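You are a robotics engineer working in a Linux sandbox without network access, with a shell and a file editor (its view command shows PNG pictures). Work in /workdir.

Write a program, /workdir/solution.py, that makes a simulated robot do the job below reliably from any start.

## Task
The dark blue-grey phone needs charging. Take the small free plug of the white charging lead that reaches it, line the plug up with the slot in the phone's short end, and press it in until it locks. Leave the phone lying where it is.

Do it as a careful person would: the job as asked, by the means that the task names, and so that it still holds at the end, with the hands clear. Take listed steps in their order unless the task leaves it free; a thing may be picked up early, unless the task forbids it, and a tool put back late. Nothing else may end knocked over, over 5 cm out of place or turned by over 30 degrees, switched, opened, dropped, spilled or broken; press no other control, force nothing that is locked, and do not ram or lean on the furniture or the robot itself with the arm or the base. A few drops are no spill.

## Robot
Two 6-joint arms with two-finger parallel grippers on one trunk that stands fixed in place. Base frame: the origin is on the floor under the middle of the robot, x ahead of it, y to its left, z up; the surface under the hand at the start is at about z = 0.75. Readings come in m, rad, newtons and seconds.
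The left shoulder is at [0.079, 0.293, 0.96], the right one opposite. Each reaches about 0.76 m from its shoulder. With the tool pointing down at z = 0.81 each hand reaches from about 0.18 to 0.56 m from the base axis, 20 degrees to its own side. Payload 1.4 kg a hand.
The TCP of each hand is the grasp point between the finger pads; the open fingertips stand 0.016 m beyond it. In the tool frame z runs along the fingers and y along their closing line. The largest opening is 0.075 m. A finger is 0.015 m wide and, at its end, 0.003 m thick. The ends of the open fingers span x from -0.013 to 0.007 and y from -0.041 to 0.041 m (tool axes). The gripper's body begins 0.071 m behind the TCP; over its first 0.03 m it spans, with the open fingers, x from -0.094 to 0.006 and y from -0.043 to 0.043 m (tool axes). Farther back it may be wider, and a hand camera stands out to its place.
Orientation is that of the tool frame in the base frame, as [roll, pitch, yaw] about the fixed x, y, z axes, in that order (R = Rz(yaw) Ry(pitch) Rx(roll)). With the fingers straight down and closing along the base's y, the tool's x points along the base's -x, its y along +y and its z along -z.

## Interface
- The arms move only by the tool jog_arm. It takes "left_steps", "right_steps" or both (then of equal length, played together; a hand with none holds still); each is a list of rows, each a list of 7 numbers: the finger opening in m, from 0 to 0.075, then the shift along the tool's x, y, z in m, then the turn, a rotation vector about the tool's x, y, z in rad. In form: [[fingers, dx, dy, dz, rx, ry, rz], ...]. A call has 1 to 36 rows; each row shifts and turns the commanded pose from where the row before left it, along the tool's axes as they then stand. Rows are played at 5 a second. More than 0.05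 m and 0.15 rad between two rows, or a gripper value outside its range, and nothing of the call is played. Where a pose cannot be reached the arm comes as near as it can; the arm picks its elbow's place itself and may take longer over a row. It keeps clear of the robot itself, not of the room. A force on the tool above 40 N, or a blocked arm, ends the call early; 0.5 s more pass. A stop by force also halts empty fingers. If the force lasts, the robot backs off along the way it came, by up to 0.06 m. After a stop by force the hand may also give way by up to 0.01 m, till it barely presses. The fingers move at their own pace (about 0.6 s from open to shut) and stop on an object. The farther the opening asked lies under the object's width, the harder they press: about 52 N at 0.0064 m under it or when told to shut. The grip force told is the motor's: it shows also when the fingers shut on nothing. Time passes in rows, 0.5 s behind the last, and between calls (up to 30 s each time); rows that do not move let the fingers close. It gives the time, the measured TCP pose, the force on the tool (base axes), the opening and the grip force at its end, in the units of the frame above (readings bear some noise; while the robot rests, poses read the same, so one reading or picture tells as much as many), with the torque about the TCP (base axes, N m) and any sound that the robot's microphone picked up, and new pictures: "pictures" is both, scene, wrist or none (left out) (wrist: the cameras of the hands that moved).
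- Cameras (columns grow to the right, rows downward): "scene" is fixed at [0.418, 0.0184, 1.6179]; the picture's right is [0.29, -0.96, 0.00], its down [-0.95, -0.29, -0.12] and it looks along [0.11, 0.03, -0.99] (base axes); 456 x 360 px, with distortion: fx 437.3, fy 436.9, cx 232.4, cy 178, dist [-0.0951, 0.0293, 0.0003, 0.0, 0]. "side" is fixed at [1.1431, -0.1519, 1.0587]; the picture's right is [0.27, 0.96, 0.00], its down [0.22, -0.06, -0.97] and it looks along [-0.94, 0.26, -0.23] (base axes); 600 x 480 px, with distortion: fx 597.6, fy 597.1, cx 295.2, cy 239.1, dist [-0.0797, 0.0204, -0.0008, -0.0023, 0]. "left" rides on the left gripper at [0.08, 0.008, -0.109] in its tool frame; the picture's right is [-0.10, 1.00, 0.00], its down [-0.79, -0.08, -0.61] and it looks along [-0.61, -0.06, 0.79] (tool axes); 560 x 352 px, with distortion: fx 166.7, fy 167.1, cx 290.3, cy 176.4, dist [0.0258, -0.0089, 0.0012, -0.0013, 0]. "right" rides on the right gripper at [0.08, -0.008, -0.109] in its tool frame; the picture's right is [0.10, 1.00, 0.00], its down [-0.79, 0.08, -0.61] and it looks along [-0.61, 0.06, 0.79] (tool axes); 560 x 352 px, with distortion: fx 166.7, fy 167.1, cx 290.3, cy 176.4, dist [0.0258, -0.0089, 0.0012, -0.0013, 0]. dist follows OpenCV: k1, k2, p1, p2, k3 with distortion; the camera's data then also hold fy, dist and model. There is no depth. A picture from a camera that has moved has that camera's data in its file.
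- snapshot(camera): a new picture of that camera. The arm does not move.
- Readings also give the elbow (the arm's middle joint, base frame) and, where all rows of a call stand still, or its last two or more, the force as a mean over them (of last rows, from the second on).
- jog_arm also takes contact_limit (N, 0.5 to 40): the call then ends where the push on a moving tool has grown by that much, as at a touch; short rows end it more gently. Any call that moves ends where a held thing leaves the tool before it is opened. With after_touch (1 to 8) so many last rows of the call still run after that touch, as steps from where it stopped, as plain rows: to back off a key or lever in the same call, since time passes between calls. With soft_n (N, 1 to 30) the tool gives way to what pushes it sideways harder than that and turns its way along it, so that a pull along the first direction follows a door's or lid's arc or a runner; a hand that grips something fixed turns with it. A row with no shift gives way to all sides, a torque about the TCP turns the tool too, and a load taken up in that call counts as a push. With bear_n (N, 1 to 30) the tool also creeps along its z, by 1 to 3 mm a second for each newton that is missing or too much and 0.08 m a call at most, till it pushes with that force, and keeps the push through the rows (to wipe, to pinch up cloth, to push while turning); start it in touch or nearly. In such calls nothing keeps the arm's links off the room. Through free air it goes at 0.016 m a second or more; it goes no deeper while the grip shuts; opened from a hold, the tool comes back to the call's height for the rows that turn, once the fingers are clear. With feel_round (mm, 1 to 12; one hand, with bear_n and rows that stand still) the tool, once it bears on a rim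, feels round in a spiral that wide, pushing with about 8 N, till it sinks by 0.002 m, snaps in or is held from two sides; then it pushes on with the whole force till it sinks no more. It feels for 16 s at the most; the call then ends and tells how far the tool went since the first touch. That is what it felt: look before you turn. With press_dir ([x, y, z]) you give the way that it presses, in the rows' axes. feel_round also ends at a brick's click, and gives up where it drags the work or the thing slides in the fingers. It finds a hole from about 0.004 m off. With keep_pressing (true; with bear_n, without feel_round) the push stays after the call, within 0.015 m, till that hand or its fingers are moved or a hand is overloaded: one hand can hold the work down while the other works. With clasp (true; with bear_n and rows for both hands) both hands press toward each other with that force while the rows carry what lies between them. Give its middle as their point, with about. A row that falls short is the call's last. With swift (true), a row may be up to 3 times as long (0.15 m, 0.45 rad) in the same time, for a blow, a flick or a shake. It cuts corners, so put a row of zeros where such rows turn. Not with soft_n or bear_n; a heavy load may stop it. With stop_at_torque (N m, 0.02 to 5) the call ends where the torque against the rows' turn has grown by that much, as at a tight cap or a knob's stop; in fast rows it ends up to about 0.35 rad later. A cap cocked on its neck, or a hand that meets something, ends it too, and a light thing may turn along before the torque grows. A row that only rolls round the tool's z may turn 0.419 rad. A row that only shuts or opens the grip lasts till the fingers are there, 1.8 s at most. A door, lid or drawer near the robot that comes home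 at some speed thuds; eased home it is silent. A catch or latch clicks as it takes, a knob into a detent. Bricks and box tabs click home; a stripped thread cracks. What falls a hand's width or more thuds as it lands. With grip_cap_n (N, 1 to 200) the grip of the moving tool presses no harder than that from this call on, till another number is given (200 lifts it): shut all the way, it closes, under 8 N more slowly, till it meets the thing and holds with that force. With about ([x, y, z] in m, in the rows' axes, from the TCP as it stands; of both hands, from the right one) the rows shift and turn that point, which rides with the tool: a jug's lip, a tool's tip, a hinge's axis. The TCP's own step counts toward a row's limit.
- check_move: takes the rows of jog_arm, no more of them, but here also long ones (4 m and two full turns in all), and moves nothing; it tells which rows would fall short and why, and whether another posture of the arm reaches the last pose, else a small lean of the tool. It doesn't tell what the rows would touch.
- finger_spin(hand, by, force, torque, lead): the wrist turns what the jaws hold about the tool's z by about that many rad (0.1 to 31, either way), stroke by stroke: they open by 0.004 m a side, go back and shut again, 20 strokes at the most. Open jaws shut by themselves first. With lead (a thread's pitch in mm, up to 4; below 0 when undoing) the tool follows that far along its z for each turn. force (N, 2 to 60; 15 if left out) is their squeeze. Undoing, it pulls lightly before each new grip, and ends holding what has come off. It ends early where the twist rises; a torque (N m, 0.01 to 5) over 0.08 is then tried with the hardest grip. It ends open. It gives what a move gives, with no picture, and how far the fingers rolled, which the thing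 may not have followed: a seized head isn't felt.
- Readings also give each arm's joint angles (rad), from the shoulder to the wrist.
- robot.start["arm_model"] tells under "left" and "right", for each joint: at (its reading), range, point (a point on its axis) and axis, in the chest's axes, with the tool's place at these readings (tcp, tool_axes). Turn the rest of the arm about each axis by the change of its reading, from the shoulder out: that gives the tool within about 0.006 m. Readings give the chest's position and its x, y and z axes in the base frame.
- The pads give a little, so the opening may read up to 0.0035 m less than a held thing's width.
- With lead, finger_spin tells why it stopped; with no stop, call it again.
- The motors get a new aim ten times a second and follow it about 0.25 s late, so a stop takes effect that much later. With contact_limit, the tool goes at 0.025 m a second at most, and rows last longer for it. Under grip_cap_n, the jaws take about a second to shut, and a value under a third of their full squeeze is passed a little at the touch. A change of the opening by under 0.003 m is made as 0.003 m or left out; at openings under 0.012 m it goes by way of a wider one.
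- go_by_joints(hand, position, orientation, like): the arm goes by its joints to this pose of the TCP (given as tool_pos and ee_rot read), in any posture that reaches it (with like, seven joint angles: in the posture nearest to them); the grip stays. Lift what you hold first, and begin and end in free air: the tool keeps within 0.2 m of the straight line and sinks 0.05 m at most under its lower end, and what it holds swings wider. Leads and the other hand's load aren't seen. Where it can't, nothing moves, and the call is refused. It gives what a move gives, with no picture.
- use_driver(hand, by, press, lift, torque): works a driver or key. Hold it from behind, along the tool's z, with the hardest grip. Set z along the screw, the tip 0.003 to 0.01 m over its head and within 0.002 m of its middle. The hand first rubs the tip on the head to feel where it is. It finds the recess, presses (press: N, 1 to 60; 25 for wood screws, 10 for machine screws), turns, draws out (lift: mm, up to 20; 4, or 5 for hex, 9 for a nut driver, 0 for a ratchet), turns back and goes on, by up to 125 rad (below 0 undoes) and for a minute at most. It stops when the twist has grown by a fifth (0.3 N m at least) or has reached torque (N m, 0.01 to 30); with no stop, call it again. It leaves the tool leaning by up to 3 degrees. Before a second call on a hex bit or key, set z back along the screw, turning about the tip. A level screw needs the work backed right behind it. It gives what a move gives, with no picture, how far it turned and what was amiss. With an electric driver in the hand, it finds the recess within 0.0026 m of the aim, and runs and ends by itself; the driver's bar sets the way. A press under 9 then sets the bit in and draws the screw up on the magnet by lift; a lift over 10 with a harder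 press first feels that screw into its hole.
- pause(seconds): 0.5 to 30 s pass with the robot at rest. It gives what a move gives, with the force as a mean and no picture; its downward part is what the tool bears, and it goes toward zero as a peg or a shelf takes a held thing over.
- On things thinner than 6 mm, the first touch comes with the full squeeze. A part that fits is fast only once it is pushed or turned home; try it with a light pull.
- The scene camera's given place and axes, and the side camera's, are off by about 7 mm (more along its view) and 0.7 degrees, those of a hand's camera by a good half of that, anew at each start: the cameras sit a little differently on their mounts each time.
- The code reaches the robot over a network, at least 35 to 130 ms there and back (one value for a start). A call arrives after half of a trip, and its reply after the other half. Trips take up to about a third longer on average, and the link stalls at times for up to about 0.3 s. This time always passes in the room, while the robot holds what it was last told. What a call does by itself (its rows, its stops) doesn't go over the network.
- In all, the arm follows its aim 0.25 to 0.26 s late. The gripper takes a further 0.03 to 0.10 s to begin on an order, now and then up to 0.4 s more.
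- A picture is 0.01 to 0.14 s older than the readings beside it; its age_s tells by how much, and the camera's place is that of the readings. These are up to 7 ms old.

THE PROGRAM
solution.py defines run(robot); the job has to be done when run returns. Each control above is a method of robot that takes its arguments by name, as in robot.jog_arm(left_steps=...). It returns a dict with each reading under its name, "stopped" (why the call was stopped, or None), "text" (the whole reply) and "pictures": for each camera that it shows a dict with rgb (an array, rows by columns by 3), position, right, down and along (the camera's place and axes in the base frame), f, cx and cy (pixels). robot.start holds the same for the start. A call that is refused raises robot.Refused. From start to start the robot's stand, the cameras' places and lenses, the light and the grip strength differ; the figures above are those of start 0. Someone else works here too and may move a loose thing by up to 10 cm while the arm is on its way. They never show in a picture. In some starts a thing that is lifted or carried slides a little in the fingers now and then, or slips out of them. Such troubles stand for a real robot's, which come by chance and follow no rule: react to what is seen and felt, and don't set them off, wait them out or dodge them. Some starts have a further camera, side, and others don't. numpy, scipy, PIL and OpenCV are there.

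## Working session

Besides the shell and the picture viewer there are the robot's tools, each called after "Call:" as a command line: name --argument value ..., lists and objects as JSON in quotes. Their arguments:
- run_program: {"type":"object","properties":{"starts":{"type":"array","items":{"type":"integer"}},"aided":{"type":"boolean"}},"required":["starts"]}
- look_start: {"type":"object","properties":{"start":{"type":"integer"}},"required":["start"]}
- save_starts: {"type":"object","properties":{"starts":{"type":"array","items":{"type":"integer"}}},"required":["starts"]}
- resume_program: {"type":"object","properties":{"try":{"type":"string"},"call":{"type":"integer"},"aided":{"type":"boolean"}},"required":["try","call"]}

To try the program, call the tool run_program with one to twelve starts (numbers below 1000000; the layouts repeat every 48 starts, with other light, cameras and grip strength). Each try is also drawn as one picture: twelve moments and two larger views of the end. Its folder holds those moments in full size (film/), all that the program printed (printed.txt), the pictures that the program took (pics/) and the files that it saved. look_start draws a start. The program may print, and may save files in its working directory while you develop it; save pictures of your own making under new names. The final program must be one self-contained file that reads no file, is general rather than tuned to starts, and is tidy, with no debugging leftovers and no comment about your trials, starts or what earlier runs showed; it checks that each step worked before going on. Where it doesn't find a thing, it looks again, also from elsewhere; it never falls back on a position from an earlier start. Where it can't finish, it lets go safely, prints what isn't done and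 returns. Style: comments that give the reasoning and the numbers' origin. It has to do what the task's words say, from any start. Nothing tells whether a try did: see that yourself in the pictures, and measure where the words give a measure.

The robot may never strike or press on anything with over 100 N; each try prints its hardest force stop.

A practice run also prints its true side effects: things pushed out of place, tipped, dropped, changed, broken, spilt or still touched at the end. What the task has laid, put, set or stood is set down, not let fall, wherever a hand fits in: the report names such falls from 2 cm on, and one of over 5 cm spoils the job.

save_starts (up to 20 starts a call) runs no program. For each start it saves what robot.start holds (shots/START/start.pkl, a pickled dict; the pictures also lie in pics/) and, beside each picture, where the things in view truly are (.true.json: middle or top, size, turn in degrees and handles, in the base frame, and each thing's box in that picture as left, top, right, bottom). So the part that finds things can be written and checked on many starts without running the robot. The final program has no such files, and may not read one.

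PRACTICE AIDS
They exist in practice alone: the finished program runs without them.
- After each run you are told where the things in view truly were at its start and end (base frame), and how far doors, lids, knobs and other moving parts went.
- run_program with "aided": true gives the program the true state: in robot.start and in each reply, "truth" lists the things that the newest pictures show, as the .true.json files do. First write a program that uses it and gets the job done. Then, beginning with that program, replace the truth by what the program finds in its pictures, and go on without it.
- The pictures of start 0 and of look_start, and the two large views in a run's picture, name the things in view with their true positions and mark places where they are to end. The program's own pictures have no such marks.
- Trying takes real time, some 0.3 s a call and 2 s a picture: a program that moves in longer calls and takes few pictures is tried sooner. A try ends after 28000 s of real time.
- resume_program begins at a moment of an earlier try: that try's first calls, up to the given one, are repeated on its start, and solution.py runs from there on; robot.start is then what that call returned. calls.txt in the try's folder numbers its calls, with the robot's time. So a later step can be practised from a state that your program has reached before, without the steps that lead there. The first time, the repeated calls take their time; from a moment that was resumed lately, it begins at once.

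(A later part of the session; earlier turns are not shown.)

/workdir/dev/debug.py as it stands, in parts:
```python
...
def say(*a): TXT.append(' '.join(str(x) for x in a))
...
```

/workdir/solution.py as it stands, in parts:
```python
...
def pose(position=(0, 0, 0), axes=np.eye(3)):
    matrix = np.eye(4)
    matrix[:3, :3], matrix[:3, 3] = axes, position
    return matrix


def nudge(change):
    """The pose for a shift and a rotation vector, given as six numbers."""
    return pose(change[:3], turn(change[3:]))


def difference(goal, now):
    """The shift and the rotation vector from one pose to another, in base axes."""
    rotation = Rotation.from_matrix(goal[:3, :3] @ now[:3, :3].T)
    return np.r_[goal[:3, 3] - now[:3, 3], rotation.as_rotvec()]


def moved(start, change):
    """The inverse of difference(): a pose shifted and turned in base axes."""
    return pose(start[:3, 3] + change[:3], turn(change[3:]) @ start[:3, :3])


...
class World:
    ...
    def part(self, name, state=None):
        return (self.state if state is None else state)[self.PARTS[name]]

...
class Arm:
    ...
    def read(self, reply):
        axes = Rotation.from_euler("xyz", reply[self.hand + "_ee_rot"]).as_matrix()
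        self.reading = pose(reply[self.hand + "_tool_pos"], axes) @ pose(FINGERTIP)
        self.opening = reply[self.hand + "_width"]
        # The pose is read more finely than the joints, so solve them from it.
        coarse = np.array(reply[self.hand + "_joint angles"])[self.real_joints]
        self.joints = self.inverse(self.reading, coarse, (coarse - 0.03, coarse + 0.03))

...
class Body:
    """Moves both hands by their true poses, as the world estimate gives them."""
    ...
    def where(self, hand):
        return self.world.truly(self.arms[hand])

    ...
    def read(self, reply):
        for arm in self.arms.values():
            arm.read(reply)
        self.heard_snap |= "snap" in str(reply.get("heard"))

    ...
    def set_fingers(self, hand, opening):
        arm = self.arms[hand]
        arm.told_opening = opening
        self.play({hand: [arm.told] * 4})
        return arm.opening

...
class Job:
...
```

```bash
cd /workdir; cat > dev/fault.py <<'E'

# ================= dev only: one injected trouble a try, to test the recovery =================
KINDS=globals().get('KINDS') or ['plug_moved','phone_early','phone_late','drop_first','drop_last','slide']
FA={'kind':None}
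def _shift(job,thing):
    g=FA['rng']; a=g.uniform(0,2*np.pi); d=g.choice([0.012,0.025,0.05,0.08])
    job.world.part(thing)[:3]+=[d*np.cos(a),d*np.sin(a),g.uniform(-.2,.2)]; print('FAULT',FA['kind'],d,round(a,1)); say('FAULT',FA['kind']); FA['kind']=None
_init2=Job.__init__
def init2(self,robot):
    _init2(self,robot); FA['rng']=g=np.random.default_rng(int(robot.start['pictures']['scene']['rgb'].sum())); FA['kind']=KINDS[g.integers(len(KINDS))]
Job.__init__=init2
_survey=Job.survey
def survey(self):
    _survey(self)
    if FA['kind']=='plug_moved': _shift(self,'plug')
    if FA['kind']=='phone_early': _shift(self,'phone')
Job.survey=survey
_hold=Job.hold_phone
def hold(self):
    if FA['kind']=='phone_late': _shift(self,'phone')
    if FA['kind']=='slide':
        g=FA['rng']; c=np.r_[g.choice([-.005,.005]),0,g.uniform(-.002,.002),0,g.choice([-.12,.12]),0]
        self.tip_in_hand=self.tip_in_hand@pose([-.018,0,0])@nudge(c)@pose([.018,0,0]); print('FAULT slide',c.round(3)); say('FAULT slide'); FA['kind']=None
    _hold(self)
Job.hold_phone=hold
_travel=Body.travel
def travel(self,goals,speed=0.15):
    j=CUR['job']
    if j.carrier in goals and speed==0.08 and (FA['kind']=='drop_first' or FA['kind']=='drop_last' and j.carrier==j.plug_hand):
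        h=j.carrier; s=FA['rng'].uniform(0.05,1); print('FAULT',FA['kind'],round(s,2)); say('FAULT',FA['kind']); FA['kind']=None
        _travel(self,{h:moved(self.where(h),s*difference(goals[h],self.where(h)))},speed); self.set_fingers(h,0.03); self.set_fingers(h,0.0)
    _travel(self,goals,speed)
Body.travel=travel
E
cat > dev/build.sh <<'E'
#!/bin/bash
# build.sh final | dev | fault [KINDS] | resume CKFILE EXPERIMENT.py
cd /workdir; cat src/*.py > solution.py
[ "$1" = final ] || cat dev/debug.py >> solution.py
if [ "$1" = fault ]; then echo "KINDS='$2'.split()" >> solution.py; cat dev/fault.py >> solution.py; fi
if [ "$1" = resume ]; then python3 -c "
import base64,sys; print('import base64; RESUME=base64.b64decode(%r)'%base64.b64encode(open('$2','rb').read()))" >> solution.py; cat $3 >> solution.py; fi
python3 -c "import ast;ast.parse(open('solution.py').read())"
E
dev/build.sh fault; cp -r src dev/src_047
```

```text
(no output)
```

Call:
run_program --starts '[100,101,102,103,104,105,106,107,108,109]' --aided true

```text
start 100: the program ran to its end; ended at 166 s after 94 calls; force stops 0; side effects: none; picture: runs/048_start100/film.png
truly, at the start (base frame, m): phone lead plug middle [0.59, 0.08, 0.753], turned -90.0 degrees; phone middle [0.53, 0.013, 0.754], turned 180.0 degrees; storage box lid middle [0.687, 0.366, 0.827], turned to 182.3 degrees (shut 0.0, open 182.0); ink pad middle [0.534, -0.448, 0.757], turned -94.0 degrees
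truly, at the end (base frame, m): phone lead plug middle [0.53, -0.067, 0.754], turned 1.0 degrees; phone middle [0.528, 0.016, 0.754], turned -179.0 degrees; ink pad middle [0.534, -0.448, 0.757], turned -94.0 degrees; ink pad lid middle [0.61, -0.453, 0.753], turned to 179.5 degrees (shut 0.0, open 180.0); storage box lid middle [0.687, 0.366, 0.827], turned to 182.3 degrees (shut 0.0, open 182.0); storage box middle [0.678, 0.511, 0.798], turned -87.0 degrees
truly, parts that move: storage box lid turns from 0 (shut) to 182 (open) degrees: 182.3 at the start, 182.3 to 182.3 on the way, 182.3 at the end; ink pad lid turns from 0 (shut) to 180 (open) degrees: 179.5 at the start, 179.5 to 179.5 on the way, 179.5 at the end
FAULT phone_early 0.012 5.0
Setback: the right camera does not show the plug where it was
Plugged in.

start 101: the program ran to its end; ended at 197 s after 104 calls; force stops 0; side effects: none; picture: runs/048_start101/film.png
truly, at the start (base frame, m): phone lead plug middle [0.64, 0.13, 0.753], turned -90.0 degrees; phone middle [0.58, 0.063, 0.754], turned -180.0 degrees; ink pad middle [0.584, -0.397, 0.757], turned -94.0 degrees
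truly, at the end (base frame, m): phone lead plug middle [0.571, -0.014, 0.754], turned -3.0 degrees; phone middle [0.574, 0.069, 0.754], turned 178.0 degrees; ink pad middle [0.584, -0.397, 0.757], turned -94.0 degrees; ink pad lid middle [0.66, -0.403, 0.753], turned to 179.5 degrees (shut 0.0, open 180.0); storage box lid middle [0.737, 0.416, 0.827], turned to 182.3 degrees (shut 0.0, open 182.0)
truly, parts that move: ink pad lid turns from 0 (shut) to 180 (open) degrees: 179.5 at the start, 179.5 to 179.5 on the way, 179.5 at the end; storage box lid turns from 0 (shut) to 182 (open) degrees: 182.3 at the start, 182.3 to 182.3 on the way, 182.3 at the end
FAULT plug_moved 0.05 0.7
Setback: the left camera does not show the plug where it was
Plugged in.

start 102: the program ran to its end; ended at 145 s after 83 calls; force stops 0; side effects: none; picture: runs/048_start102/film.png
truly, at the start (base frame, m): phone lead plug middle [0.59, 0.03, 0.753], turned -90.0 degrees; phone middle [0.53, -0.037, 0.754], turned 180.0 degrees
truly, at the end (base frame, m): phone lead plug middle [0.53, -0.118, 0.754], turned 1.0 degrees; phone middle [0.528, -0.035, 0.754], turned -179.0 degrees; ink pad middle [0.534, -0.498, 0.757], turned -94.0 degrees; storage box lid middle [0.687, 0.316, 0.827], turned to 182.3 degrees (shut 0.0, open 182.0); ink pad lid middle [0.61, -0.503, 0.753], turned to 179.5 degrees (shut 0.0, open 180.0); storage box middle [0.678, 0.461, 0.798], turned -87.0 degrees
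truly, parts that move: storage box lid turns from 0 (shut) to 182 (open) degrees: 182.3 at the start, 182.3 to 182.3 on the way, 182.3 at the end; ink pad lid turns from 0 (shut) to 180 (open) degrees: 179.5 at the start, 179.5 to 179.5 on the way, 179.5 at the end
FAULT drop_last 0.88
Setback: the fingers do not hold the plug by its body
Plugged in.

start 103: the program ran to its end; ended at 154 s after 87 calls; force stops 0; side effects: none; picture: runs/048_start103/film.png
truly, at the start (base frame, m): phone lead plug middle [0.64, 0.08, 0.753], turned -90.0 degrees; phone middle [0.58, 0.013, 0.754], turned 180.0 degrees; ink pad middle [0.584, -0.448, 0.757], turned -94.0 degrees
truly, at the end (base frame, m): phone lead plug middle [0.575, -0.063, 0.754], turned -1.0 degrees; phone middle [0.576, 0.02, 0.754], turned 179.0 degrees; ink pad middle [0.584, -0.448, 0.757], turned -94.0 degrees; ink pad lid middle [0.66, -0.453, 0.753], turned to 179.5 degrees (shut 0.0, open 180.0); storage box lid middle [0.737, 0.366, 0.827], turned to 182.3 degrees (shut 0.0, open 182.0)
truly, parts that move: ink pad lid turns from 0 (shut) to 180 (open) degrees: 179.5 at the start, 179.5 to 179.5 on the way, 179.5 at the end; storage box lid turns from 0 (shut) to 182 (open) degrees: 182.3 at the start, 182.3 to 182.3 on the way, 182.3 at the end
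FAULT drop_first 0.97
Setback: the fingers do not hold the plug by its body
Plugged in.

start 104: the program ran to its end; ended at 112 s after 58 calls; force stops 0; side effects: none; picture: runs/048_start104/film.png
truly, at the start (base frame, m): phone lead plug middle [0.54, 0.08, 0.753], turned -90.0 degrees; phone middle [0.48, 0.013, 0.754], turned 180.0 degrees; storage box lid middle [0.637, 0.366, 0.827], turned to 182.3 degrees (shut 0.0, open 182.0)
truly, at the end (base frame, m): phone lead plug middle [0.481, -0.07, 0.754], turned 1.0 degrees; phone middle [0.479, 0.014, 0.754], turned -179.0 degrees; ink pad middle [0.484, -0.448, 0.757], turned -94.0 degrees; storage box lid middle [0.637, 0.366, 0.827], turned to 182.3 degrees (shut 0.0, open 182.0); ink pad lid middle [0.56, -0.453, 0.753], turned to 179.5 degrees (shut 0.0, open 180.0); storage box middle [0.628, 0.511, 0.798], turned -87.0 degrees; rubber stamp middle [0.7, -0.43, 0.789], turned -82.0 degrees
truly, parts that move: storage box lid turns from 0 (shut) to 182 (open) degrees: 182.3 at the start, 182.3 to 182.3 on the way, 182.3 at the end; ink pad lid turns from 0 (shut) to 180 (open) degrees: 179.5 at the start, 179.5 to 179.5 on the way, 179.5 at the end
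FAULT slide [ 0.005  0.    -0.     0.     0.12   0.   ]
Plugged in.

start 105: the program ran to its end; ended at 180 s after 98 calls; force stops 0; side effects: none; picture: runs/048_start105/film.png
truly, at the start (base frame, m): phone lead plug middle [0.59, 0.08, 0.753], turned -90.0 degrees; phone middle [0.53, 0.013, 0.754], turned 180.0 degrees; storage box lid middle [0.687, 0.366, 0.827], turned to 182.3 degrees (shut 0.0, open 182.0); ink pad middle [0.534, -0.448, 0.757], turned -94.0 degrees
truly, at the end (base frame, m): phone lead plug middle [0.53, -0.067, 0.754], turned 1.0 degrees; phone middle [0.528, 0.016, 0.754], turned -179.0 degrees; ink pad middle [0.534, -0.448, 0.757], turned -94.0 degrees; ink pad lid middle [0.61, -0.453, 0.753], turned to 179.5 degrees (shut 0.0, open 180.0); storage box lid middle [0.687, 0.366, 0.827], turned to 182.3 degrees (shut 0.0, open 182.0); storage box middle [0.678, 0.511, 0.798], turned -87.0 degrees
truly, parts that move: storage box lid turns from 0 (shut) to 182 (open) degrees: 182.3 at the start, 182.3 to 182.3 on the way, 182.3 at the end; ink pad lid turns from 0 (shut) to 180 (open) degrees: 179.5 at the start, 179.5 to 179.5 on the way, 179.5 at the end
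FAULT drop_last 0.29
Setback: the fingers do not hold the plug by its body
Setback: the right camera does not show the plug where it was
Plugged in.

start 106: the program ran to its end; ended at 352 s after 204 calls; force stops 0; side effects: none; picture: runs/048_start106/film.png
truly, at the start (base frame, m): phone lead plug middle [0.64, 0.13, 0.753], turned -90.0 degrees; phone middle [0.58, 0.063, 0.754], turned 180.0 degrees
truly, at the end (base frame, m): phone lead plug middle [0.561, -0.013, 0.754], turned -4.0 degrees; phone middle [0.566, 0.07, 0.754], turned 176.0 degrees; ink pad middle [0.584, -0.398, 0.757], turned -94.0 degrees; ink pad lid middle [0.66, -0.403, 0.753], turned to 179.5 degrees (shut 0.0, open 180.0); storage box lid middle [0.737, 0.416, 0.827], turned to 182.3 degrees (shut 0.0, open 182.0)
truly, parts that move: ink pad lid turns from 0 (shut) to 180 (open) degrees: 179.5 at the start, 179.5 to 179.5 on the way, 179.5 at the end; storage box lid turns from 0 (shut) to 182 (open) degrees: 182.3 at the start, 182.3 to 182.3 on the way, 182.3 at the end
FAULT phone_late 0.08 6.1
Setback: the plug slid past the slot
Setback: the plug slid past the slot
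Plugged in.

start 107: the program ran to its end; ended at 120 s after 67 calls; force stops 0; side effects: none; picture: runs/048_start107/film.png
truly, at the start (base frame, m): phone lead plug middle [0.59, 0.03, 0.753], turned -90.0 degrees; phone middle [0.53, -0.037, 0.754], turned 180.0 degrees
truly, at the end (base frame, m): phone lead plug middle [0.53, -0.118, 0.754], turned 1.0 degrees; phone middle [0.527, -0.035, 0.754], turned -179.0 degrees; ink pad middle [0.534, -0.498, 0.757], turned -94.0 degrees; storage box lid middle [0.687, 0.316, 0.827], turned to 182.3 degrees (shut 0.0, open 182.0); ink pad lid middle [0.61, -0.503, 0.753], turned to 179.5 degrees (shut 0.0, open 180.0); storage box middle [0.678, 0.461, 0.798], turned -87.0 degrees
truly, parts that move: storage box lid turns from 0 (shut) to 182 (open) degrees: 182.3 at the start, 182.3 to 182.3 on the way, 182.3 at the end; ink pad lid turns from 0 (shut) to 180 (open) degrees: 179.5 at the start, 179.5 to 179.5 on the way, 179.5 at the end
FAULT phone_early 0.025 5.1
Setback: the right camera does not show the plug where it was
Plugged in.

start 108: the program ran to its end; ended at 169 s after 93 calls; force stops 0; side effects: none; picture: runs/048_start108/film.png
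truly, at the start (base frame, m): phone lead plug middle [0.64, 0.08, 0.753], turned -90.0 degrees; phone middle [0.58, 0.013, 0.754], turned 180.0 degrees; ink pad middle [0.584, -0.448, 0.757], turned -94.0 degrees; storage box lid middle [0.737, 0.366, 0.827], turned to 182.3 degrees (shut 0.0, open 182.0)
truly, at the end (base frame, m): phone lead plug middle [0.583, -0.066, 0.754], turned 1.0 degrees; phone middle [0.581, 0.017, 0.754], turned -179.0 degrees; ink pad middle [0.584, -0.448, 0.757], turned -94.0 degrees; ink pad lid middle [0.66, -0.453, 0.753], turned to 179.5 degrees (shut 0.0, open 180.0); storage box lid middle [0.737, 0.366, 0.827], turned to 182.3 degrees (shut 0.0, open 182.0)
truly, parts that move: storage box lid turns from 0 (shut) to 182 (open) degrees: 182.3 at the start, 182.3 to 182.3 on the way, 182.3 at the end; ink pad lid turns from 0 (shut) to 180 (open) degrees: 179.5 at the start, 179.5 to 179.5 on the way, 179.5 at the end
FAULT phone_early 0.012 3.7
Setback: the left camera does not show the plug where it was
Plugged in.

start 109: the program ran to its end; ended at 124 s after 71 calls; force stops 0; side effects: none; picture: runs/048_start109/film.png
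truly, at the start (base frame, m): phone lead plug middle [0.54, 0.08, 0.753], turned -90.0 degrees; phone middle [0.48, 0.013, 0.754], turned 180.0 degrees; memo note middle [0.508, 0.693, 0.75], its own corners [[0.488, 0.643, 0.75], [0.558, 0.674, 0.75], [0.527, 0.743, 0.75], [0.457, 0.713, 0.75]], 100% lying open; gel pen middle [0.539, 0.708, 0.755], turned 113.0 degrees; blue marker middle [0.582, 0.665, 0.755], turned -84.0 degrees; storage box middle [0.628, 0.511, 0.798], turned -87.0 degrees; medium binder clip middle [0.553, 0.734, 0.753], turned 58.0 degrees; medium pink clip jaw middle [0.554, 0.735, 0.756], turned to -0.0 degrees (shut 0.0, open 36.0); storage box lid middle [0.637, 0.366, 0.827], turned to 182.3 degrees (shut 0.0, open 182.0); memo note middle [0.596, 0.68, 0.75], its own corners [[0.635, 0.716, 0.75], [0.559, 0.719, 0.75], [0.557, 0.643, 0.75], [0.633, 0.64, 0.75]], 100% lying open; memo note middle [0.496, 0.795, 0.75], its own corners [[0.528, 0.752, 0.75], [0.54, 0.827, 0.75], [0.465, 0.839, 0.75], [0.453, 0.764, 0.75]], 100% lying open; memo note middle [0.543, 0.767, 0.751], its own corners [[0.579, 0.808, 0.75], [0.503, 0.802, 0.751], [0.509, 0.727, 0.756], [0.584, 0.732, 0.75]], 100% lying open; pen cap middle [0.53, 0.785, 0.755], turned 83.0 degrees; ink pad middle [0.484, -0.448, 0.757], turned -94.0 degrees; gel pen middle [0.542, 0.823, 0.763], turned -151.0 degrees; black marker middle [0.576, 0.8, 0.756], turned -90.0 degrees
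truly, at the end (base frame, m): phone lead plug middle [0.479, -0.068, 0.754], turned 0.0 degrees; phone middle [0.478, 0.015, 0.754], turned -179.0 degrees; ink pad middle [0.484, -0.448, 0.757], turned -94.0 degrees; storage box lid middle [0.637, 0.366, 0.827], turned to 182.3 degrees (shut 0.0, open 182.0); ink pad lid middle [0.56, -0.453, 0.753], turned to 179.5 degrees (shut 0.0, open 180.0); storage box middle [0.628, 0.511, 0.798], turned -87.0 degrees; rubber stamp middle [0.7, -0.43, 0.789], turned -82.0 degrees
truly, parts that move: medium pink clip jaw turns from 0 (shut) to 36 (open) degrees: -0 at the start, -0 to -0 on the way, -0 at the end; storage box lid turns from 0 (shut) to 182 (open) degrees: 182.3 at the start, 182.3 to 182.3 on the way, 182.3 at the end; ink pad lid turns from 0 (shut) to 180 (open) degrees: 179.5 at the start, 179.5 to 179.5 on the way, 179.5 at the end
FAULT plug_moved 0.08 5.1
Setback: the right camera does not show the plug where it was
Plugged in.
```

```bash
cd /workdir; python3 dev/sum.py 048; grep -n -A60 "FAULT" runs/048_start106/trace.txt | cut -c1-260 | head -75
```

```text
048_start100 ('94', '166') HO SNAP FAULT phone_early 0.012 5.0 / Setback: the right camera does not show the plug where it was / Plugged in. | low fi0.70 pl0.01 pl0.01 | stops
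048_start101 ('104', '197') HO SNAP FAULT plug_moved 0.05 0.7 / Setback: the left camera does not show the plug where it was / Plugged in. | low pl0.00 pl0.00 ph0.79 | stops
048_start102 ('83', '144')  SNAP FAULT drop_last 0.88 / Setback: the fingers do not hold the plug by its body / Plugged in. | low pl0.77 pl0.78 | stops
048_start103 ('87', '154')  SNAP FAULT drop_first 0.97 / Setback: the fingers do not hold the plug by its body / Plugged in. | low | stops
048_start104 ('58', '112')  SNAP FAULT slide [ 0.005  0.    -0.     0.     0.12   0.   ] / Plugged in. | low ph0.74 ph0.78 | stops
048_start105 ('98', '180')  SNAP FAULT drop_last 0.29 / Setback: the fingers do not hold the plug by its body / Setback: the right camera does not show the plug where it was / Plugged in. | low pl0.39 pl0.51 pl0.13 pl0.15 ph0.77 | stops
048_start106 ('204', '352') HO SNAP FAULT phone_late 0.08 6.1 / Setback: the plug slid past the slot / Setback: the plug slid past the slot / Plugged in. | low ph0.69 ph0.14 ph0.78 ph0.35 ph0.63 pl0.79 pl0.78 | stops
048_start107 ('67', '120')  SNAP FAULT phone_early 0.025 5.1 / Setback: the right camera does not show the plug where it was / Plugged in. | low ph0.75 pl0.78 pl0.00 pl0.00 ph0.74 pl0.79 ph0.79 | stops
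048_start108 ('93', '169') HO SNAP FAULT phone_early 0.012 3.7 / Setback: the left camera does not show the plug where it was / Plugged in. | low pl0.22 pl0.20 | stops
048_start109 ('71', '124')  SNAP FAULT plug_moved 0.08 5.1 / Setback: the right camera does not show the plug where it was / Plugged in. | low pl0.00 pl0.00 | stops
79:FAULT phone_late
80-hold_phone
81-   35 t62 l14 [83.0 56.1 74.7] l44.0 r0.3 h-180.0 lead [  4   7  18 -10  -9  -4] d9 q3 0.70 F[-2.2 0.3 0.5] w74.7 tip [3.4 91.1 30.0] T tip [-24.8 0.1 30.5] y-10 p-1 ph [580.0 63.0 754.0] 0 90 z32-39/9
82-   36 pause {'seconds': 1.0}
83-   37 snapshot {'camera': 'left'}
84-      fit phone_outline 0.14 0.08 depth -inf L[18.8 2.4 13.9][-1.1 -9.1 -3.3] R[-9.5 -8.1 -10.4][-1.1 4.9 -2.0] ph [653.7 48.1] 97.8 plug [510.7 20.0][27.8 5.9]
85-   38 t66 l3 [82.9 56.6 91.9] l44.2 r0.5 h-172.3 lead [ 5 -7 -7  5  9  9] d5 q3 0.93 F[5.7 0.4 -0.8] w74.7 tip [2.6 90.1 30.5] T tip [-24.8 0.1 30.5] y-10 p-1 ph [580.0 63.0 754.0] 0 90 z32-39/9
86-   39 pause {'seconds': 1.0}
87-   40 snapshot {'camera': 'left'}
88-      fit phone_outline 0.91 0.49 depth -inf L[64.6 -14.6 -0.8][0.5 -3.4 7.3] R[-10.0 -10.1 -10.1][-0.9 4.7 -1.8] ph [652.8 46.4] 98.1 plug [510.0 17.9][28.2 5.9]
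89-   41 t70 l10 [55.4 0.5 30.0] l43.7 r0.1 h-179.9 lead [ -4  26 -34  19 -12  -5] d4 q3 0.61 F[-1.5 -0.9 0.1] w74.7 tip [2.7 90.0 30.7] T tip [-24.8 0.1 30.5] y-10 p-1 ph [580.0 63.0 754.0] 0 90 z32-39/9
90-   42 pause {'seconds': 1.0}
91-   43 snapshot {'camera': 'left'}
92-      fit phone_outline 0.87 0.87 depth -inf L[66.4 -17.3 0.2][0.8 -3.3 6.5] R[-10.0 -9.5 -10.2][-0.9 4.8 -1.8] ph [652.9 46.9] 98.0 plug [510.0 18.5][28.1 5.9]
93-   44 t74 l6 [57.0 2.1 9.9] l43.7 r-0.5 h-179.9 lead [  0  19 -14   3   4  -1] d7 q3 0.65 F[-7.2 0.4 1.4] w74.7 tip [2.6 89.8 30.6] T tip [-24.8 0.1 30.5] y-10 p-1 ph [580.0 63.0 754.0] 0 90 z32-39/9
94-settle
95-   45 t76 l4 [54.8 2.2 10.1] l43.8 r-0.3 h180.0 lead [  3  24 -34  15   4   4] d4 q3 0.66 F[2.1 0.2 1.2] w74.7 tip [2.6 89.7 30.6] T tip [-24.8 0.1 30.5] y-10 p-1 ph [580.0 63.0 754.0] 0 90 z32-39/9
96-   46 t77 l4 [55.6 3.3 10.1] l43.7 r-0.6 h-179.9 lead [  4  23 -26  12   3   4] d6 q3 0.66 F[-4.4 0.9 1.5] w74.7 tip [2.6 89.7 30.6] T tip [-24.8 0.1 30.5] y-10 p-1 ph [580.0 63.0 754.0] 0 90 z32-39/9
97-   47 t78 l4 [55.4 3.3 10.1] l43.7 r-0.6 h-179.9 lead [  4  23 -27  11   2   4] d6 q3 0.66 F[-4.5 0.9 1.0] w74.7 tip [2.7 89.6 30.6] T tip [-24.8 0.1 30.5] y-10 p-1 ph [580.0 63.0 754.0] 0 90 z32-39/9
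98-   48 t80 l4 [55.2 3.2 10.2] l43.7 r-0.7 h-180.0 lead [  4  16 -13   0   2   6] d6 q3 0.64 F[-6.7 1.4 2.7] w74.7 tip [2.6 89.6 30.6] T tip [-24.8 0.1 30.5] y-10 p-1 ph [580.0 63.0 754.0] 0 90 z32-39/9
99-   49 t81 l4 [54.3 1.7 10.8] l43.7 r-0.4 h180.0 lead [  3  11 -10  -3   0   6] d3 q3 0.63 F[-3.1 0.5 1.0] w74.7 tip [2.5 89.5 30.5] T tip [-24.8 0.1 30.5] y-10 p-1 ph [580.0 63.0 754.0] 0 90 z32-39/9
100-   50 t82 l4 [54.3 2.0 10.5] l43.7 r-0.4 h180.0 lead [  2  13 -25  13  -2   4] d2 q3 0.64 F[2.4 -0.3 0.5] w74.7 tip [2.5 89.5 30.5] T tip [-24.8 0.1 30.5] y-10 p-1 ph [580.0 63.0 754.0] 0 90 z32-39/9
101-touch_down
102-   51 t86 l17 [54.2 2.1 9.3] l44.9 r-0.4 h179.9 lead [  6  46  -9 -15  21   6] d24 q3 0.67 F[3.3 0.7 5.5] w74.7 tip [2.5 89.5 30.5] T tip [-24.8 0.1 30.5] y-10 p-1 ph [580.0 63.0 754.0] 0 90 z32-39/9
103-   52 t88 l5 [55.9 2.4 21.4] l43.2 r-1.1 h-179.8 lead [  5  21 -28   9  10   3] d5 q3 0.57 F[-6.5 2.1 0.8] w74.7 tip [2.5 89.4 30.5] T tip [-24.8 -0.9 30.5] y-10 p-1 ph [580.0 63.0 754.0] 0 90 z32-39/9
104-   53 pause {'seconds': 1.0}
105-   54 snapshot {'camera': 'left'}
106-      fit phone_outline 0.90 0.89 depth -inf L[65.9 -15.6 -0.2][0.7 -3.3 6.8] R[-10.0 -9.4 -10.3][-1.0 4.8 -1.9] ph [653.0 46.9] 98.0 plug [510.1 18.6][28.0 5.9]
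107-   55 t92 l5 [54.8 -1.5 15.2] l43.9 r-0.1 h179.8 lead [  5  16 -13 -11  10   1] d6 q3 0.56 F[-5.7 0.8 1.5] w74.7 tip [2.5 89.2 30.5] T tip [-24.8 -0.9 30.5] y-10 p-1 ph [580.0 63.0 754.0] 0 90 z32-39/9
108-settle
109-touch_down
110-   56 t96 l18 [54.1 -2.8 9.6] l44.4 r-0.1 h-179.8 lead [  8  34  25 -35  22   1] d27 q3 0.57 F[2.5 1.7 6.7] w74.7 tip [2.5 89.2 30.4] T tip [-24.8 -0.9 30.5] y-10 p-1 ph [580.0 63.0 754.0] 0 90 z32-39/9
111-   57 t97 l5 [55.5 5.9 20.7] l43.2 r-1.1 h-179.8 lead [  5 -15 -10  14   9  -5] d10 q3 0.62 F[6.9 0.6 -1.8] w74.7 tip [2.5 89.1 30.4] T tip [-23.8 -0.5 30.5] y-12 p-1 ph [577.0 62.0 754.0] 2 90 z32-39/9
112-   58 pause {'seconds': 1.0}
113-   59 snapshot {'camera': 'left'}
114-      fit phone_outline 0.78 0.77 depth -inf L[69.8 -14.6 -0.4][0.7 -3.7 6.3] R[-10.0 -9.5 -10.2][-1.0 4.8 -1.9] ph [652.9 46.9] 98.0 plug [510.1 18.6][28.0 5.9]
115-   60 t101 l4 [54.2 -0.2 19.1] l43.8 r0.5 h179.7 lead [  5 -13   9 -11 -10  12] d7 q3 0.69 F[0.4 0.3 -0.9] w74.7 tip [2.5 89.0 30.3] T tip [-24.8 -0.5 30.5] y-12 p-1 ph [577.0 62.0 754.0] 2 90 z32-38/9
116-settle
117-   61 t102 l4 [53.3 -1.4 19.0] l44.0 r0.5 h-179.7 lead [  4 -11  19 -15 -13   6] d5 q3 0.70 F[4.1 -0.9 -0.3] w74.7 tip [2.5 89.0 30.3] T tip [-24.8 -0.5 30.5] y-12 p-1 ph [577.0 62.0 754.0] 2 90 z32-38/9
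118-   62 t103 l4 [55.3 4.6 12.2] l43.6 r-0.6 h-179.9 lead [  3  21  -6   6 -16  -4] d10 q3 0.72 F[0.7 0.7 1.0] w74.7 tip [2.5 89.0 30.3] T tip [-24.8 -0.5 30.5] y-12 p-1 ph [577.0 62.0 754.0] 2 90 z32-38/9
119-   63 t105 l4 [54.6 4.5 11.1] l44.1 r-0.8 h179.8 lead [ 4 15 -4 -4 -9  0] d7 q3 0.70 F[-1.7 -0.3 1.8] w74.7 tip [2.5 89.0 30.3] T tip [-24.8 -0.5 30.5] y-12 p-1 ph [577.0 62.0 754.0] 2 90 z32-38/9
120-   64 t106 l4 [54.8 3.4 11.0] l44.0 r-0.5 h179.8 lead [  5  19 -21   2   7   2] d5 q3 0.71 F[5.3 -0.2 0.9] w74.7 tip [2.5 89.0 30.2] T tip [-24.8 0.5 30.5] y-12 p-1 ph [578.0 62.0 754.0] 2 90 z32-38/9
121-   65 t108 l4 [54.9 3.1 11.2] l43.9 r-0.6 h179.9 lead [  5  14 -15  -5   8   6] d5 q3 0.70 F[-5.8 0.2 1.3] w74.7 tip [2.7 88.9 30.0] T tip [-24.8 0.5 30.5] y-12 p-1 ph [578.0 62.0 754.0] 2 90 z32-38/9
122-   66 t109 l4 [53.9 1.1 11.9] l44.0 r0.0 h179.9 lead [  4  17 -27   7   8   7] d3 q3 0.71 F[-4.6 0.7 0.3] w74.7 tip [2.6 88.9 30.0] T tip [-24.8 0.5 30.5] y-12 p-1 ph [578.0 62.0 754.0] 2 90 z32-38/9
123-touch_down
124-   67 t113 l18 [55.6 1.2 1.3] l43.6 r0.1 h180.0 lead [  5  32   4 -11   7  11] d19 q3 0.72 F[3.7 0.9 4.3] w74.7 tip [2.7 88.9 30.0] T tip [-24.8 0.5 30.5] y-12 p-1 ph [578.0 62.0 754.0] 2 90 z32-38/9
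125-   68 t115 l7 [55.2 0.3 1.2] l43.8 r0.2 h180.0 lead [ 6 31  3 -6 11 11] d19 q3 0.72 F[-1.3 -0.4 4.7] w71.3 tip [2.6 88.9 29.9] T tip [-24.8 -2.2 30.5] y-11 p-1 ph [577.0 62.0 755.0] 1 90 z32-38/9
126-ease_reach
127-   69 t118 l9 [57.8 1.9 0.6] l43.2 r1.5 h-178.7 lead [ 0 15  8  0  2 -2] d11 q3 0.47 F[3.0 -1.4 2.6] w71.3 tip [-8.5 70.6 29.9] T tip [-21.9 -22.9 30.5] y-4 p-1 ph [568.0 61.0 756.0] -6 90 z32-38/11
128-   70 t120 l9 [59.8 4.4 -2.7] l42.9 r0.8 h-178.3 lead [ 1 98 22 50 94 -7] d76 q3 0.50 F[0.0 -1.1 12.2] w71.3 tip [-8.5 70.5 29.8] T tip [-22.0 -21.9 30.5] y-4 p-1 ph [569.0 61.0 756.0] -6 89 z32-38/11
129-feel_into_slot
130-   71 pause {'seconds': 1.0}
131-   72 snapshot {'camera': 'right'}
132-      fit phone_outline 0.35 0.08 depth -inf L[70.0 -14.4 -2.3][1.3 -3.7 6.7] R[-10.6 4.7 3.9][4.0 5.5 -1.6] ph [647.0 44.6] 93.1 plug [511.5 17.2][28.7 5.9]
133-   73 t124 r6 [-100.2 74.4 48.2] l42.7 r0.2 h-2.5 lead [ -6   9  -2   3 -10  -6] d4 q3 0.85 F[-8.5 -1.8 -0.4] w10.9 tip [-8.0 73.6 48.1] T tip [-21.2 -17.5 48.5] y4 p-1 ph [569.0 61.0 756.0] -6 89 z50-57/11
134-   74 pause {'seconds': 1.0}
135-   75 snapshot {'camera': 'right'}
136-      fit phone_outline 0.63 0.30 depth -inf L[68.9 -12.6 -2.2][1.2 -3.7 5.8] R[61.5 -8.7 -18.4][4.1 2.5 -3.7] ph [641.2 47.5] 86.4 plug [509.2 19.6][27.9 5.8]
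137-   76 t128 r8 [-99.4 -0.0 10.5] l38.8 r-0.2 h-9.7 lead [  3   7  17 -11   6   9] d10 q3 0.90 F[2.0 -0.1 1.6] w10.9 tip [-7.2 -3.3 9.1] T tip [-25.9 -16.5 19.7] y-5 p-11 ph [568.0 61.0 755.0] -6 90 z20-33/11
138-touch_down
139-   77 t131 r12 [-102.3 5.8 -10.5] l38.1 r1.0 h-10.2 lead [ 3 10  8 -7  8  6] d9 q3 0.94 F[0.3 -0.8 1.0] w10.9 tip [-10.1 2.3 -12.1] T tip [-28.5 -10.8 -1.3] y-5 p-11 ph [568.0 61.0 755.0] -6 90 z0-13/11
```

```bash
cd /workdir; cat > dev/j2.py <<'E'
import glob,re,numpy as np,sys
rows=[]
for d in sorted(glob.glob('runs/04[4-8]_*')):
    if d.endswith(('048_start106','045_start20')): continue
    cam=None
    for l in open(d+'/trace.txt'):
        m=re.search(r"snapshot \{'camera': '(\w+)'",l)
        if m: cam=m[1]
        m=re.search(r'fit phone_outline (\d\.\d\d).* L\[(.*?)\]\[(.*?)\] R\[(.*?)\]\[(.*?)\]',l)
        if m and cam in('left','right') and float(m[1])>=.6:
            k=2 if cam=='left' else 4; p=np.array(m[k].split(),float); r=np.array(m[k+1].split(),float)
            rows.append((np.linalg.norm(p),np.linalg.norm(p[:2]),np.linalg.norm(r),d[5:],cam))
a=np.array([r[:3] for r in rows]); print(len(a)); print(np.percentile(a,[50,90,99,100],axis=0).round(1))
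for r in sorted(rows,key=lambda r:-r[1])[:6]: print(np.round(r[:3],1),r[3:])
E
python3 dev/j2.py; grep -n -A14 "Setback\|fit plug.* 0.[0-5]" runs/048_start105/trace.txt | cut -c1-230 | head -60
```

```text
332
[[ 9.2  8.3  3.3]
 [17.9 15.4  5.8]
 [26.4 21.   7.9]
 [32.2 22.3  8.5]]
[23.1 22.3  7.1] ('048_start107', 'right')
[26.2 21.3  6.5] ('045_start17', 'right')
[32.2 21.2  7.4] ('044_start17', 'right')
[32.  21.1  7.3] ('045_start17', 'right')
[26.3 20.8  6.3] ('044_start17', 'right')
[24.3 20.3  5.2] ('047_start3031', 'left')
9:      fit plug_outline 0.91 0.91 depth -inf L[-0.0 -0.0 -0.0][0.0 -0.0 0.0] R[0.0 0.0 0.0][-0.0 0.0 -0.0] ph [518.6 0.8] 89.5 plug [577.6 66.8][-0.8 2.0]
10-hover_over_plug right
11-    3 t7 r12 [37.3 20.7 67.9] l27.8 r-0.1 h-90.1 lead [ 2  2  8 -1  7  3] d4 q3 0.91 F[-10.2 -9.9 -0.7] w75.0 T tip [140.0 -76.5 -1.2] y-90 p0 ph [530.0 13.0 754.0] 0 90 z0-6/9
12-    4 pause {'seconds': 1.0}
13-    5 snapshot {'camera': 'right'}
14-      fit finger_outline 0.98 0.98 depth -inf [1.6 5.7 5.1 -2.3 1.0 -4.2]
15-      fit phone_outline 0.84 0.70 depth -inf L[0.0 0.0 0.0][-0.0 0.0 -0.0] R[-5.5 -16.3 -5.0][-4.1 0.7 0.6] ph [521.7 3.8] 89.5 plug [580.6 69.8][-0.7 2.0]
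16:      fit plug_outline 0.87 0.86 depth -inf L[0.0 0.0 0.0][-0.0 0.0 -0.0] R[-5.9 -15.6 -4.9][-3.9 0.6 0.7] ph [521.4 4.8] 89.4 plug [580.3 70.7][-1.6 -0.0]
17-    6 t12 r10 [68.1 -53.8 50.0] l44.1 r0.2 h-91.1 lead [ 1 14 -8  0  4 -8] d5 q3 0.55 F[-6.6 -5.7 0.7] w36.0 T tip [140.0 -76.5 -1.2] y-90 p0 ph [530.0 13.0 754.0] 0 90 z0-6/9
18-    7 pause {'seconds': 1.0}
19-    8 snapshot {'camera': 'right'}
20-      fit phone_outline 0.88 0.88 depth -inf L[0.0 0.0 0.0][-0.0 0.0 -0.0] R[-6.2 -16.8 -8.9][-4.9 0.6 -0.1] ph [521.7 4.4] 89.5 plug [580.5 70.3][-1.5 -0.0]
21:      fit plug_outline 0.80 0.80 depth -inf L[0.0 0.0 0.0][-0.0 0.0 -0.0] R[-5.7 -15.9 -8.6][-4.8 0.4 -0.3] ph [522.3 5.6] 89.4 plug [581.2 71.9][-1.2 -1.2]
22-seated
23-seated
24-     -> False
25-grip_plug right
26-    9 t17 r8 [66.4 -53.0 8.8] l43.8 r-0.3 h-90.5 lead [-5 12  5 -6 -7 -6] d9 q3 0.62 F[-1.2 -0.8 1.1] w36.0 T tip [140.0 -76.5 -1.2] y-90 p0 ph [530.0 13.0 754.0] 0 90 z0-6/9
27-settle
28-touch_down
29-   10 t20 r13 [64.9 -52.2 -0.8] l43.2 r-0.5 h-90.2 lead [ -3  23  12 -19  -3  -1] d17 q3 0.63 F[-3.5 -3.2 3.6] w36.0 T tip [140.0 -76.5 -1.2] y-90 p0 ph [530.0 13.0 754.0] 0 90 z0-6/9
30-settle
31-   11 t22 r4 [67.6 -56.2 -0.3] l44.7 r0.2 h-90.8 lead [-4 24  7  0 -3  3] d19 q3 0.64 F[3.1 3.9 3.8] w36.0 T tip [140.0 -76.5 -1.2] y-90 p0 ph [530.0 13.0 754.0] 0 90 z0-6/9
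32-   12 t23 r4 [67.6 -56.1 -0.4] l44.6 r0.2 h-90.7 lead [ -4  22  11   8 -10   3] d22 q3 0.64 F[1.0 1.6 3.8] w36.0 T tip [140.0 -76.5 -1.2] y-90 p0 ph [530.0 13.0 754.0] 0 90 z0-6/9
33-   13 t25 r4 [67.6 -56.0 -0.5] l44.5 r0.2 h-90.7 lead [ -4  19  18  10 -14   3] d23 q3 0.63 F[0.4 2.1 2.0] w36.0 T tip [140.0 -76.5 -1.2] y-90 p0 ph [530.0 13.0 754.0] 0 90 z0-6/9
34-   14 t26 r4 [67.6 -55.8 -0.5] l44.6 r0.2 h-90.5 lead [ -5  26   3  27 -16   7] d24 q3 0.65 F[-3.2 -0.9 3.6] w36.0 T tip [140.0 -76.5 -1.2] y-90 p0 ph [530.0 13.0 754.0] 0 90 z0-6/9
35-   15 t28 r7 [64.2 -56.1 -1.0] l44.6 r-0.4 h-91.0 lead [ -3  25   4  19 -26   5] d23 q3 0.65 F[0.5 2.2 3.2] w10.9 T tip [137.7 -76.5 0.4] y-91 p2 ph [530.0 13.0 754.0] 0 90 z1-8/9
--
60:      fit plug_outline 0.89 0.89 depth -inf L[0.0 0.0 0.0][-0.0 0.0 -0.0] R[-0.0 -0.0 0.0][0.0 -0.0 0.0] ph [520.3 4.7] 89.5 plug [556.1 23.5][18.0 2.0]
61-hover_over_plug right
62-   26 t51 r12 [6.3 3.4 72.0] l27.9 r0.1 h-71.7 lead [  3  21 -10   1   5   2] d8 q3 1.07 F[1.4 0.8 0.6] w75.0 T tip [98.1 -48.7 8.1] y-72 p1 ph [530.0 13.0 754.0] 0 90 z9-16/9
63-   27 pause {'seconds': 1.0}
64-   28 snapshot {'camera': 'right'}
65-      fit phone_outline 0.84 0.84 depth -inf L[0.0 0.0 0.0][-0.0 0.0 -0.0] R[-6.0 -14.0 -6.1][-2.8 0.8 1.0] ph [521.4 7.3] 89.5 plug [557.2 26.1][18.0 2.0]
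66:      fit plug_outline 0.39 0.36 depth -inf L[0.0 0.0 0.0][-0.0 0.0 -0.0] R[-6.9 -13.6 -6.1][-2.9 0.9 0.3] ph [520.3 7.6] 88.8 plug [556.5 27.2][17.7 5.3]
67-   29 t55 r3 [-10.0 10.9 86.0] l26.3 r-2.3 h-62.9 lead [ -4 -10 -15   8  -5  -8] d10 q3 1.06 F[3.9 2.3 -1.7] w75.0 T tip [98.1 -48.7 8.1] y-72 p1 ph [530.0 13.0 754.0] 0 90 z9-16/9
68-   30 pause {'seconds': 1.0}
69-   31 snapshot {'camera': 'right'}
70-      fit phone_outline 0.83 0.83 depth -inf L[-0.0 0.0 -0.0][-0.0 -0.0 -0.0] R[-7.3 -11.6 -7.1][-3.0 1.1 1.1] ph [521.3 7.2] 89.5 plug [557.2 26.0][18.0 2.0]
71:      fit plug_outline 0.51 0.51 depth -inf L[-0.0 0.0 -0.0][-0.0 -0.0 -0.0] R[-7.8 -10.7 -7.1][-3.2 1.3 0.4] ph [520.6 7.8] 89.0 plug [557.1 28.0][18.0 7.7]
72-   32 t59 r7 [19.9 -33.1 49.7] l48.2 r0.0 h-70.6 lead [ 5 12  3  2 10  9] d9 q3 1.46 F[2.2 1.1 1.8] w36.0 T tip [98.1 -48.7 8.1] y-72 p1 ph [530.0 13.0 754.0] 0 90 z9-16/9
73-   33 pause {'seconds': 1.0}
74-   34 snapshot {'camera': 'right'}
75-      fit phone_outline 0.82 0.67 depth -inf L[0.0 0.0 0.0][-0.0 0.0 -0.0] R[-6.5 -13.8 -8.1][-3.2 0.1 -0.2] ph [520.9 7.8] 89.0 plug [557.5 28.1][18.2 8.1]
76:      fit plug_outline 0.13 0.12 depth -inf L[0.0 0.0 0.0][-0.0 0.0 -0.0] R[-6.8 -13.6 -8.1][-3.2 0.1 -0.2] ph [520.7 7.9] 89.1 plug [556.9 28.0][18.4 9.2]
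77-   35 t63 r3 [14.9 -32.8 68.2] l49.1 r-0.5 h-62.7 lead [ -3 -18   2   8  -8  -4] d9 q3 1.47 F[2.0 2.2 -2.2] w36.0 T tip [98.1 -48.7 8.1] y-72 p1 ph [530.0 13.0 754.0] 0 90 z9-16/9
78-   36 pause {'seconds': 1.0}
79-   37 snapshot {'camera': 'right'}
80-      fit phone_outline 0.80 0.62 depth -inf L[0.0 -0.0 0.0][0.0 0.0 0.0] R[-7.6 -11.7 -9.8][-2.6 0.3 0.6] ph [520.9 7.8] 89.0 plug [557.5 28.1][18.2 8.1]
81:      fit plug_outline 0.15 0.15 depth -inf L[0.0 -0.0 0.0][0.0 0.0 0.0] R[-7.5 -12.2 -9.8][-2.4 0.4 0.7] ph [520.8 7.7] 88.9 plug [557.3 28.2][18.4 8.9]
82-let_go
83-raise_hand left
84-raise_hand right
85-attempt
86-survey
87-park
88-raise_hand left
89-raise_hand right
90-   38 t70 l13 [257.5 184.9 171.2] l25.6 r-0.1 h-104.3 lead [ 1 -5  1 -3 -5 -6] d1 q3 2.19 F[1.3 -0.4 0.1] w75.0 r13 [-281.6 176.3 173.7] l25.5 r0.0 h-74.1 lead [ 0 -6  8  3 -7 -5] d3 q3 2.18 F[4.3 1.8 0.4] w36.0 T tip [98.1 -48
91-   39 snapshot {'camera': 'scene'}
```

```bash
cd /workdir; cat > dev/j3.py <<'E'
# phone pose (mm, deg from the start) after each step, and its highest top
import glob,re,sys,numpy as np
for d in sorted(glob.glob(f'runs/{sys.argv[1]}*')):
    step=None; out={}; p0=None; top=0
    for l in open(d+'/trace.txt'):
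        if not l.startswith(' '):
            n=l.split()[0]
            if n in('hold_phone','ease_reach','feel_into_slot','press_home','let_go_of_plug','let_go_of_phone','put_phone_back'): step=n
            continue
        m=re.search(r'ph \[(\S+) (\S+) (\S+)\] (\S+) \S+ z\S+/(\d+)',l)
        if m:
            v=np.array([m[1],m[2],m[4]],float); p0=v if p0 is None else p0; top=max(top,int(m[5]))
            if step and (out or step=='hold_phone'): out[step]=(v-p0).astype(int)
    print(d[9:],p0[:2].astype(int),*[f"{k[:4]}{k[-3:] if k[0]=='l' else ''}{v}" for k,v in out.items()],'top',top)
E
python3 dev/j3.py 047; python3 dev/j3.py 046
```

```text
start10040 [480  13] hold[-1  0  0] ease[-1  0  0] feel[-1  0  0] pres[-1  1  0] let_lug[-1  1  0] let_one[-1  1  0] top 9
start1028 [580  63] hold[-1  0  0] ease[-4  0 -4] feel[-5  2 -4] pres[-5  4 -5] let_lug[-5  4 -5] let_one[-6  5 -4] top 9
start11042 [580  13] hold[0 0 0] ease[-1 -1 -2] feel[-2  2 -3] pres[-2  6 -2] let_lug[-2  6 -2] let_one[-2  6 -2] top 9
start12043 [530  13] hold[0 0 0] ease[0 0 0] feel[0 0 0] pres[0 1 0] let_lug[0 1 0] let_one[-2  2  1] top 10
start2029 [480  13] hold[0 0 0] ease[0 0 0] feel[-1  1  0] pres[0 1 0] let_lug[0 1 0] let_one[-1  2  0] top 9
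start3031 [580  13] hold[-1  0  0] ease[-1  0  0] feel[-2  1  0] pres[-2  3  0] let_lug[-2  3  0] let_one[-4  4  0] top 9
start4032 [580  63] hold[ 1 -1  0] ease[-4 -1 -5] feel[-5  2 -5] pres[-5  4 -5] let_lug[-5  4 -5] let_one[-5  4 -5] top 9
start5034 [530  13] hold[-1  0  0] ease[-1  0  0] feel[-1  0  0] pres[-1  2  0] let_lug[-1  2  0] let_one[-3  2  1] top 9
start6036 [480  13] hold[0 0 0] ease[0 0 0] feel[-1  0  0] pres[-1  0  0] let_lug[-1  0  0] let_one[-3  1  1] top 10
start7037 [530  13] hold[-1  0  0] ease[-1  0  0] feel[0 0 0] pres[0 1 0] let_lug[0 1 0] let_one[-1  1  1] top 9
start8038 [580  13] hold[ 0 -1  0] ease[ 0 -1  0] feel[-1  1  0] pres[-1  3 -1] let_lug[-1  3 -1] let_one[-1  3  0] top 9
start9039 [580  63] hold[0 0 0] ease[ 0 -1 -1] feel[-2  0 -2] pres[-1  2 -2] let_lug[-1  2 -2] let_one[-2  2 -1] top 9
start15 [580  63] hold[0 0 0] ease[-1  0 -2] feel[-3  4 -3] pres[-3  5 -3] let_lug[-3  5 -3] let_one[-3  5 -3] top 9
start20 [580  63] hold[0 0 0] ease[-3 -1 -4] feel[-5  1 -4] pres[-5  4 -4] let_lug[-5  4 -4] let_one[-5  5 -5] top 10
start25 [580  63] hold[-1  0  0] ease[-1  0  0] feel[-2  1  0] pres[-1  4  0] let_lug[-1  3  0] let_one[-1  3  0] top 9
start27 [580  13] hold[ 0 -1  0] ease[0 0 0] feel[2 4 0] pres[3 7 0] let_lug[3 7 0] let_one[1 8 1] top 9
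start30 [530 -37] hold[-1 -1  0] ease[ 0 -1  0] feel[0 1 0] pres[0 2 0] let_lug[0 2 0] let_one[-1  2  1] top 9
start68 [580  63] hold[0 0 0] ease[-5  0 -4] feel[-6  3 -4] pres[-5  8 -4] let_lug[-5  8 -3] let_one[-5  9 -3] top 10
```

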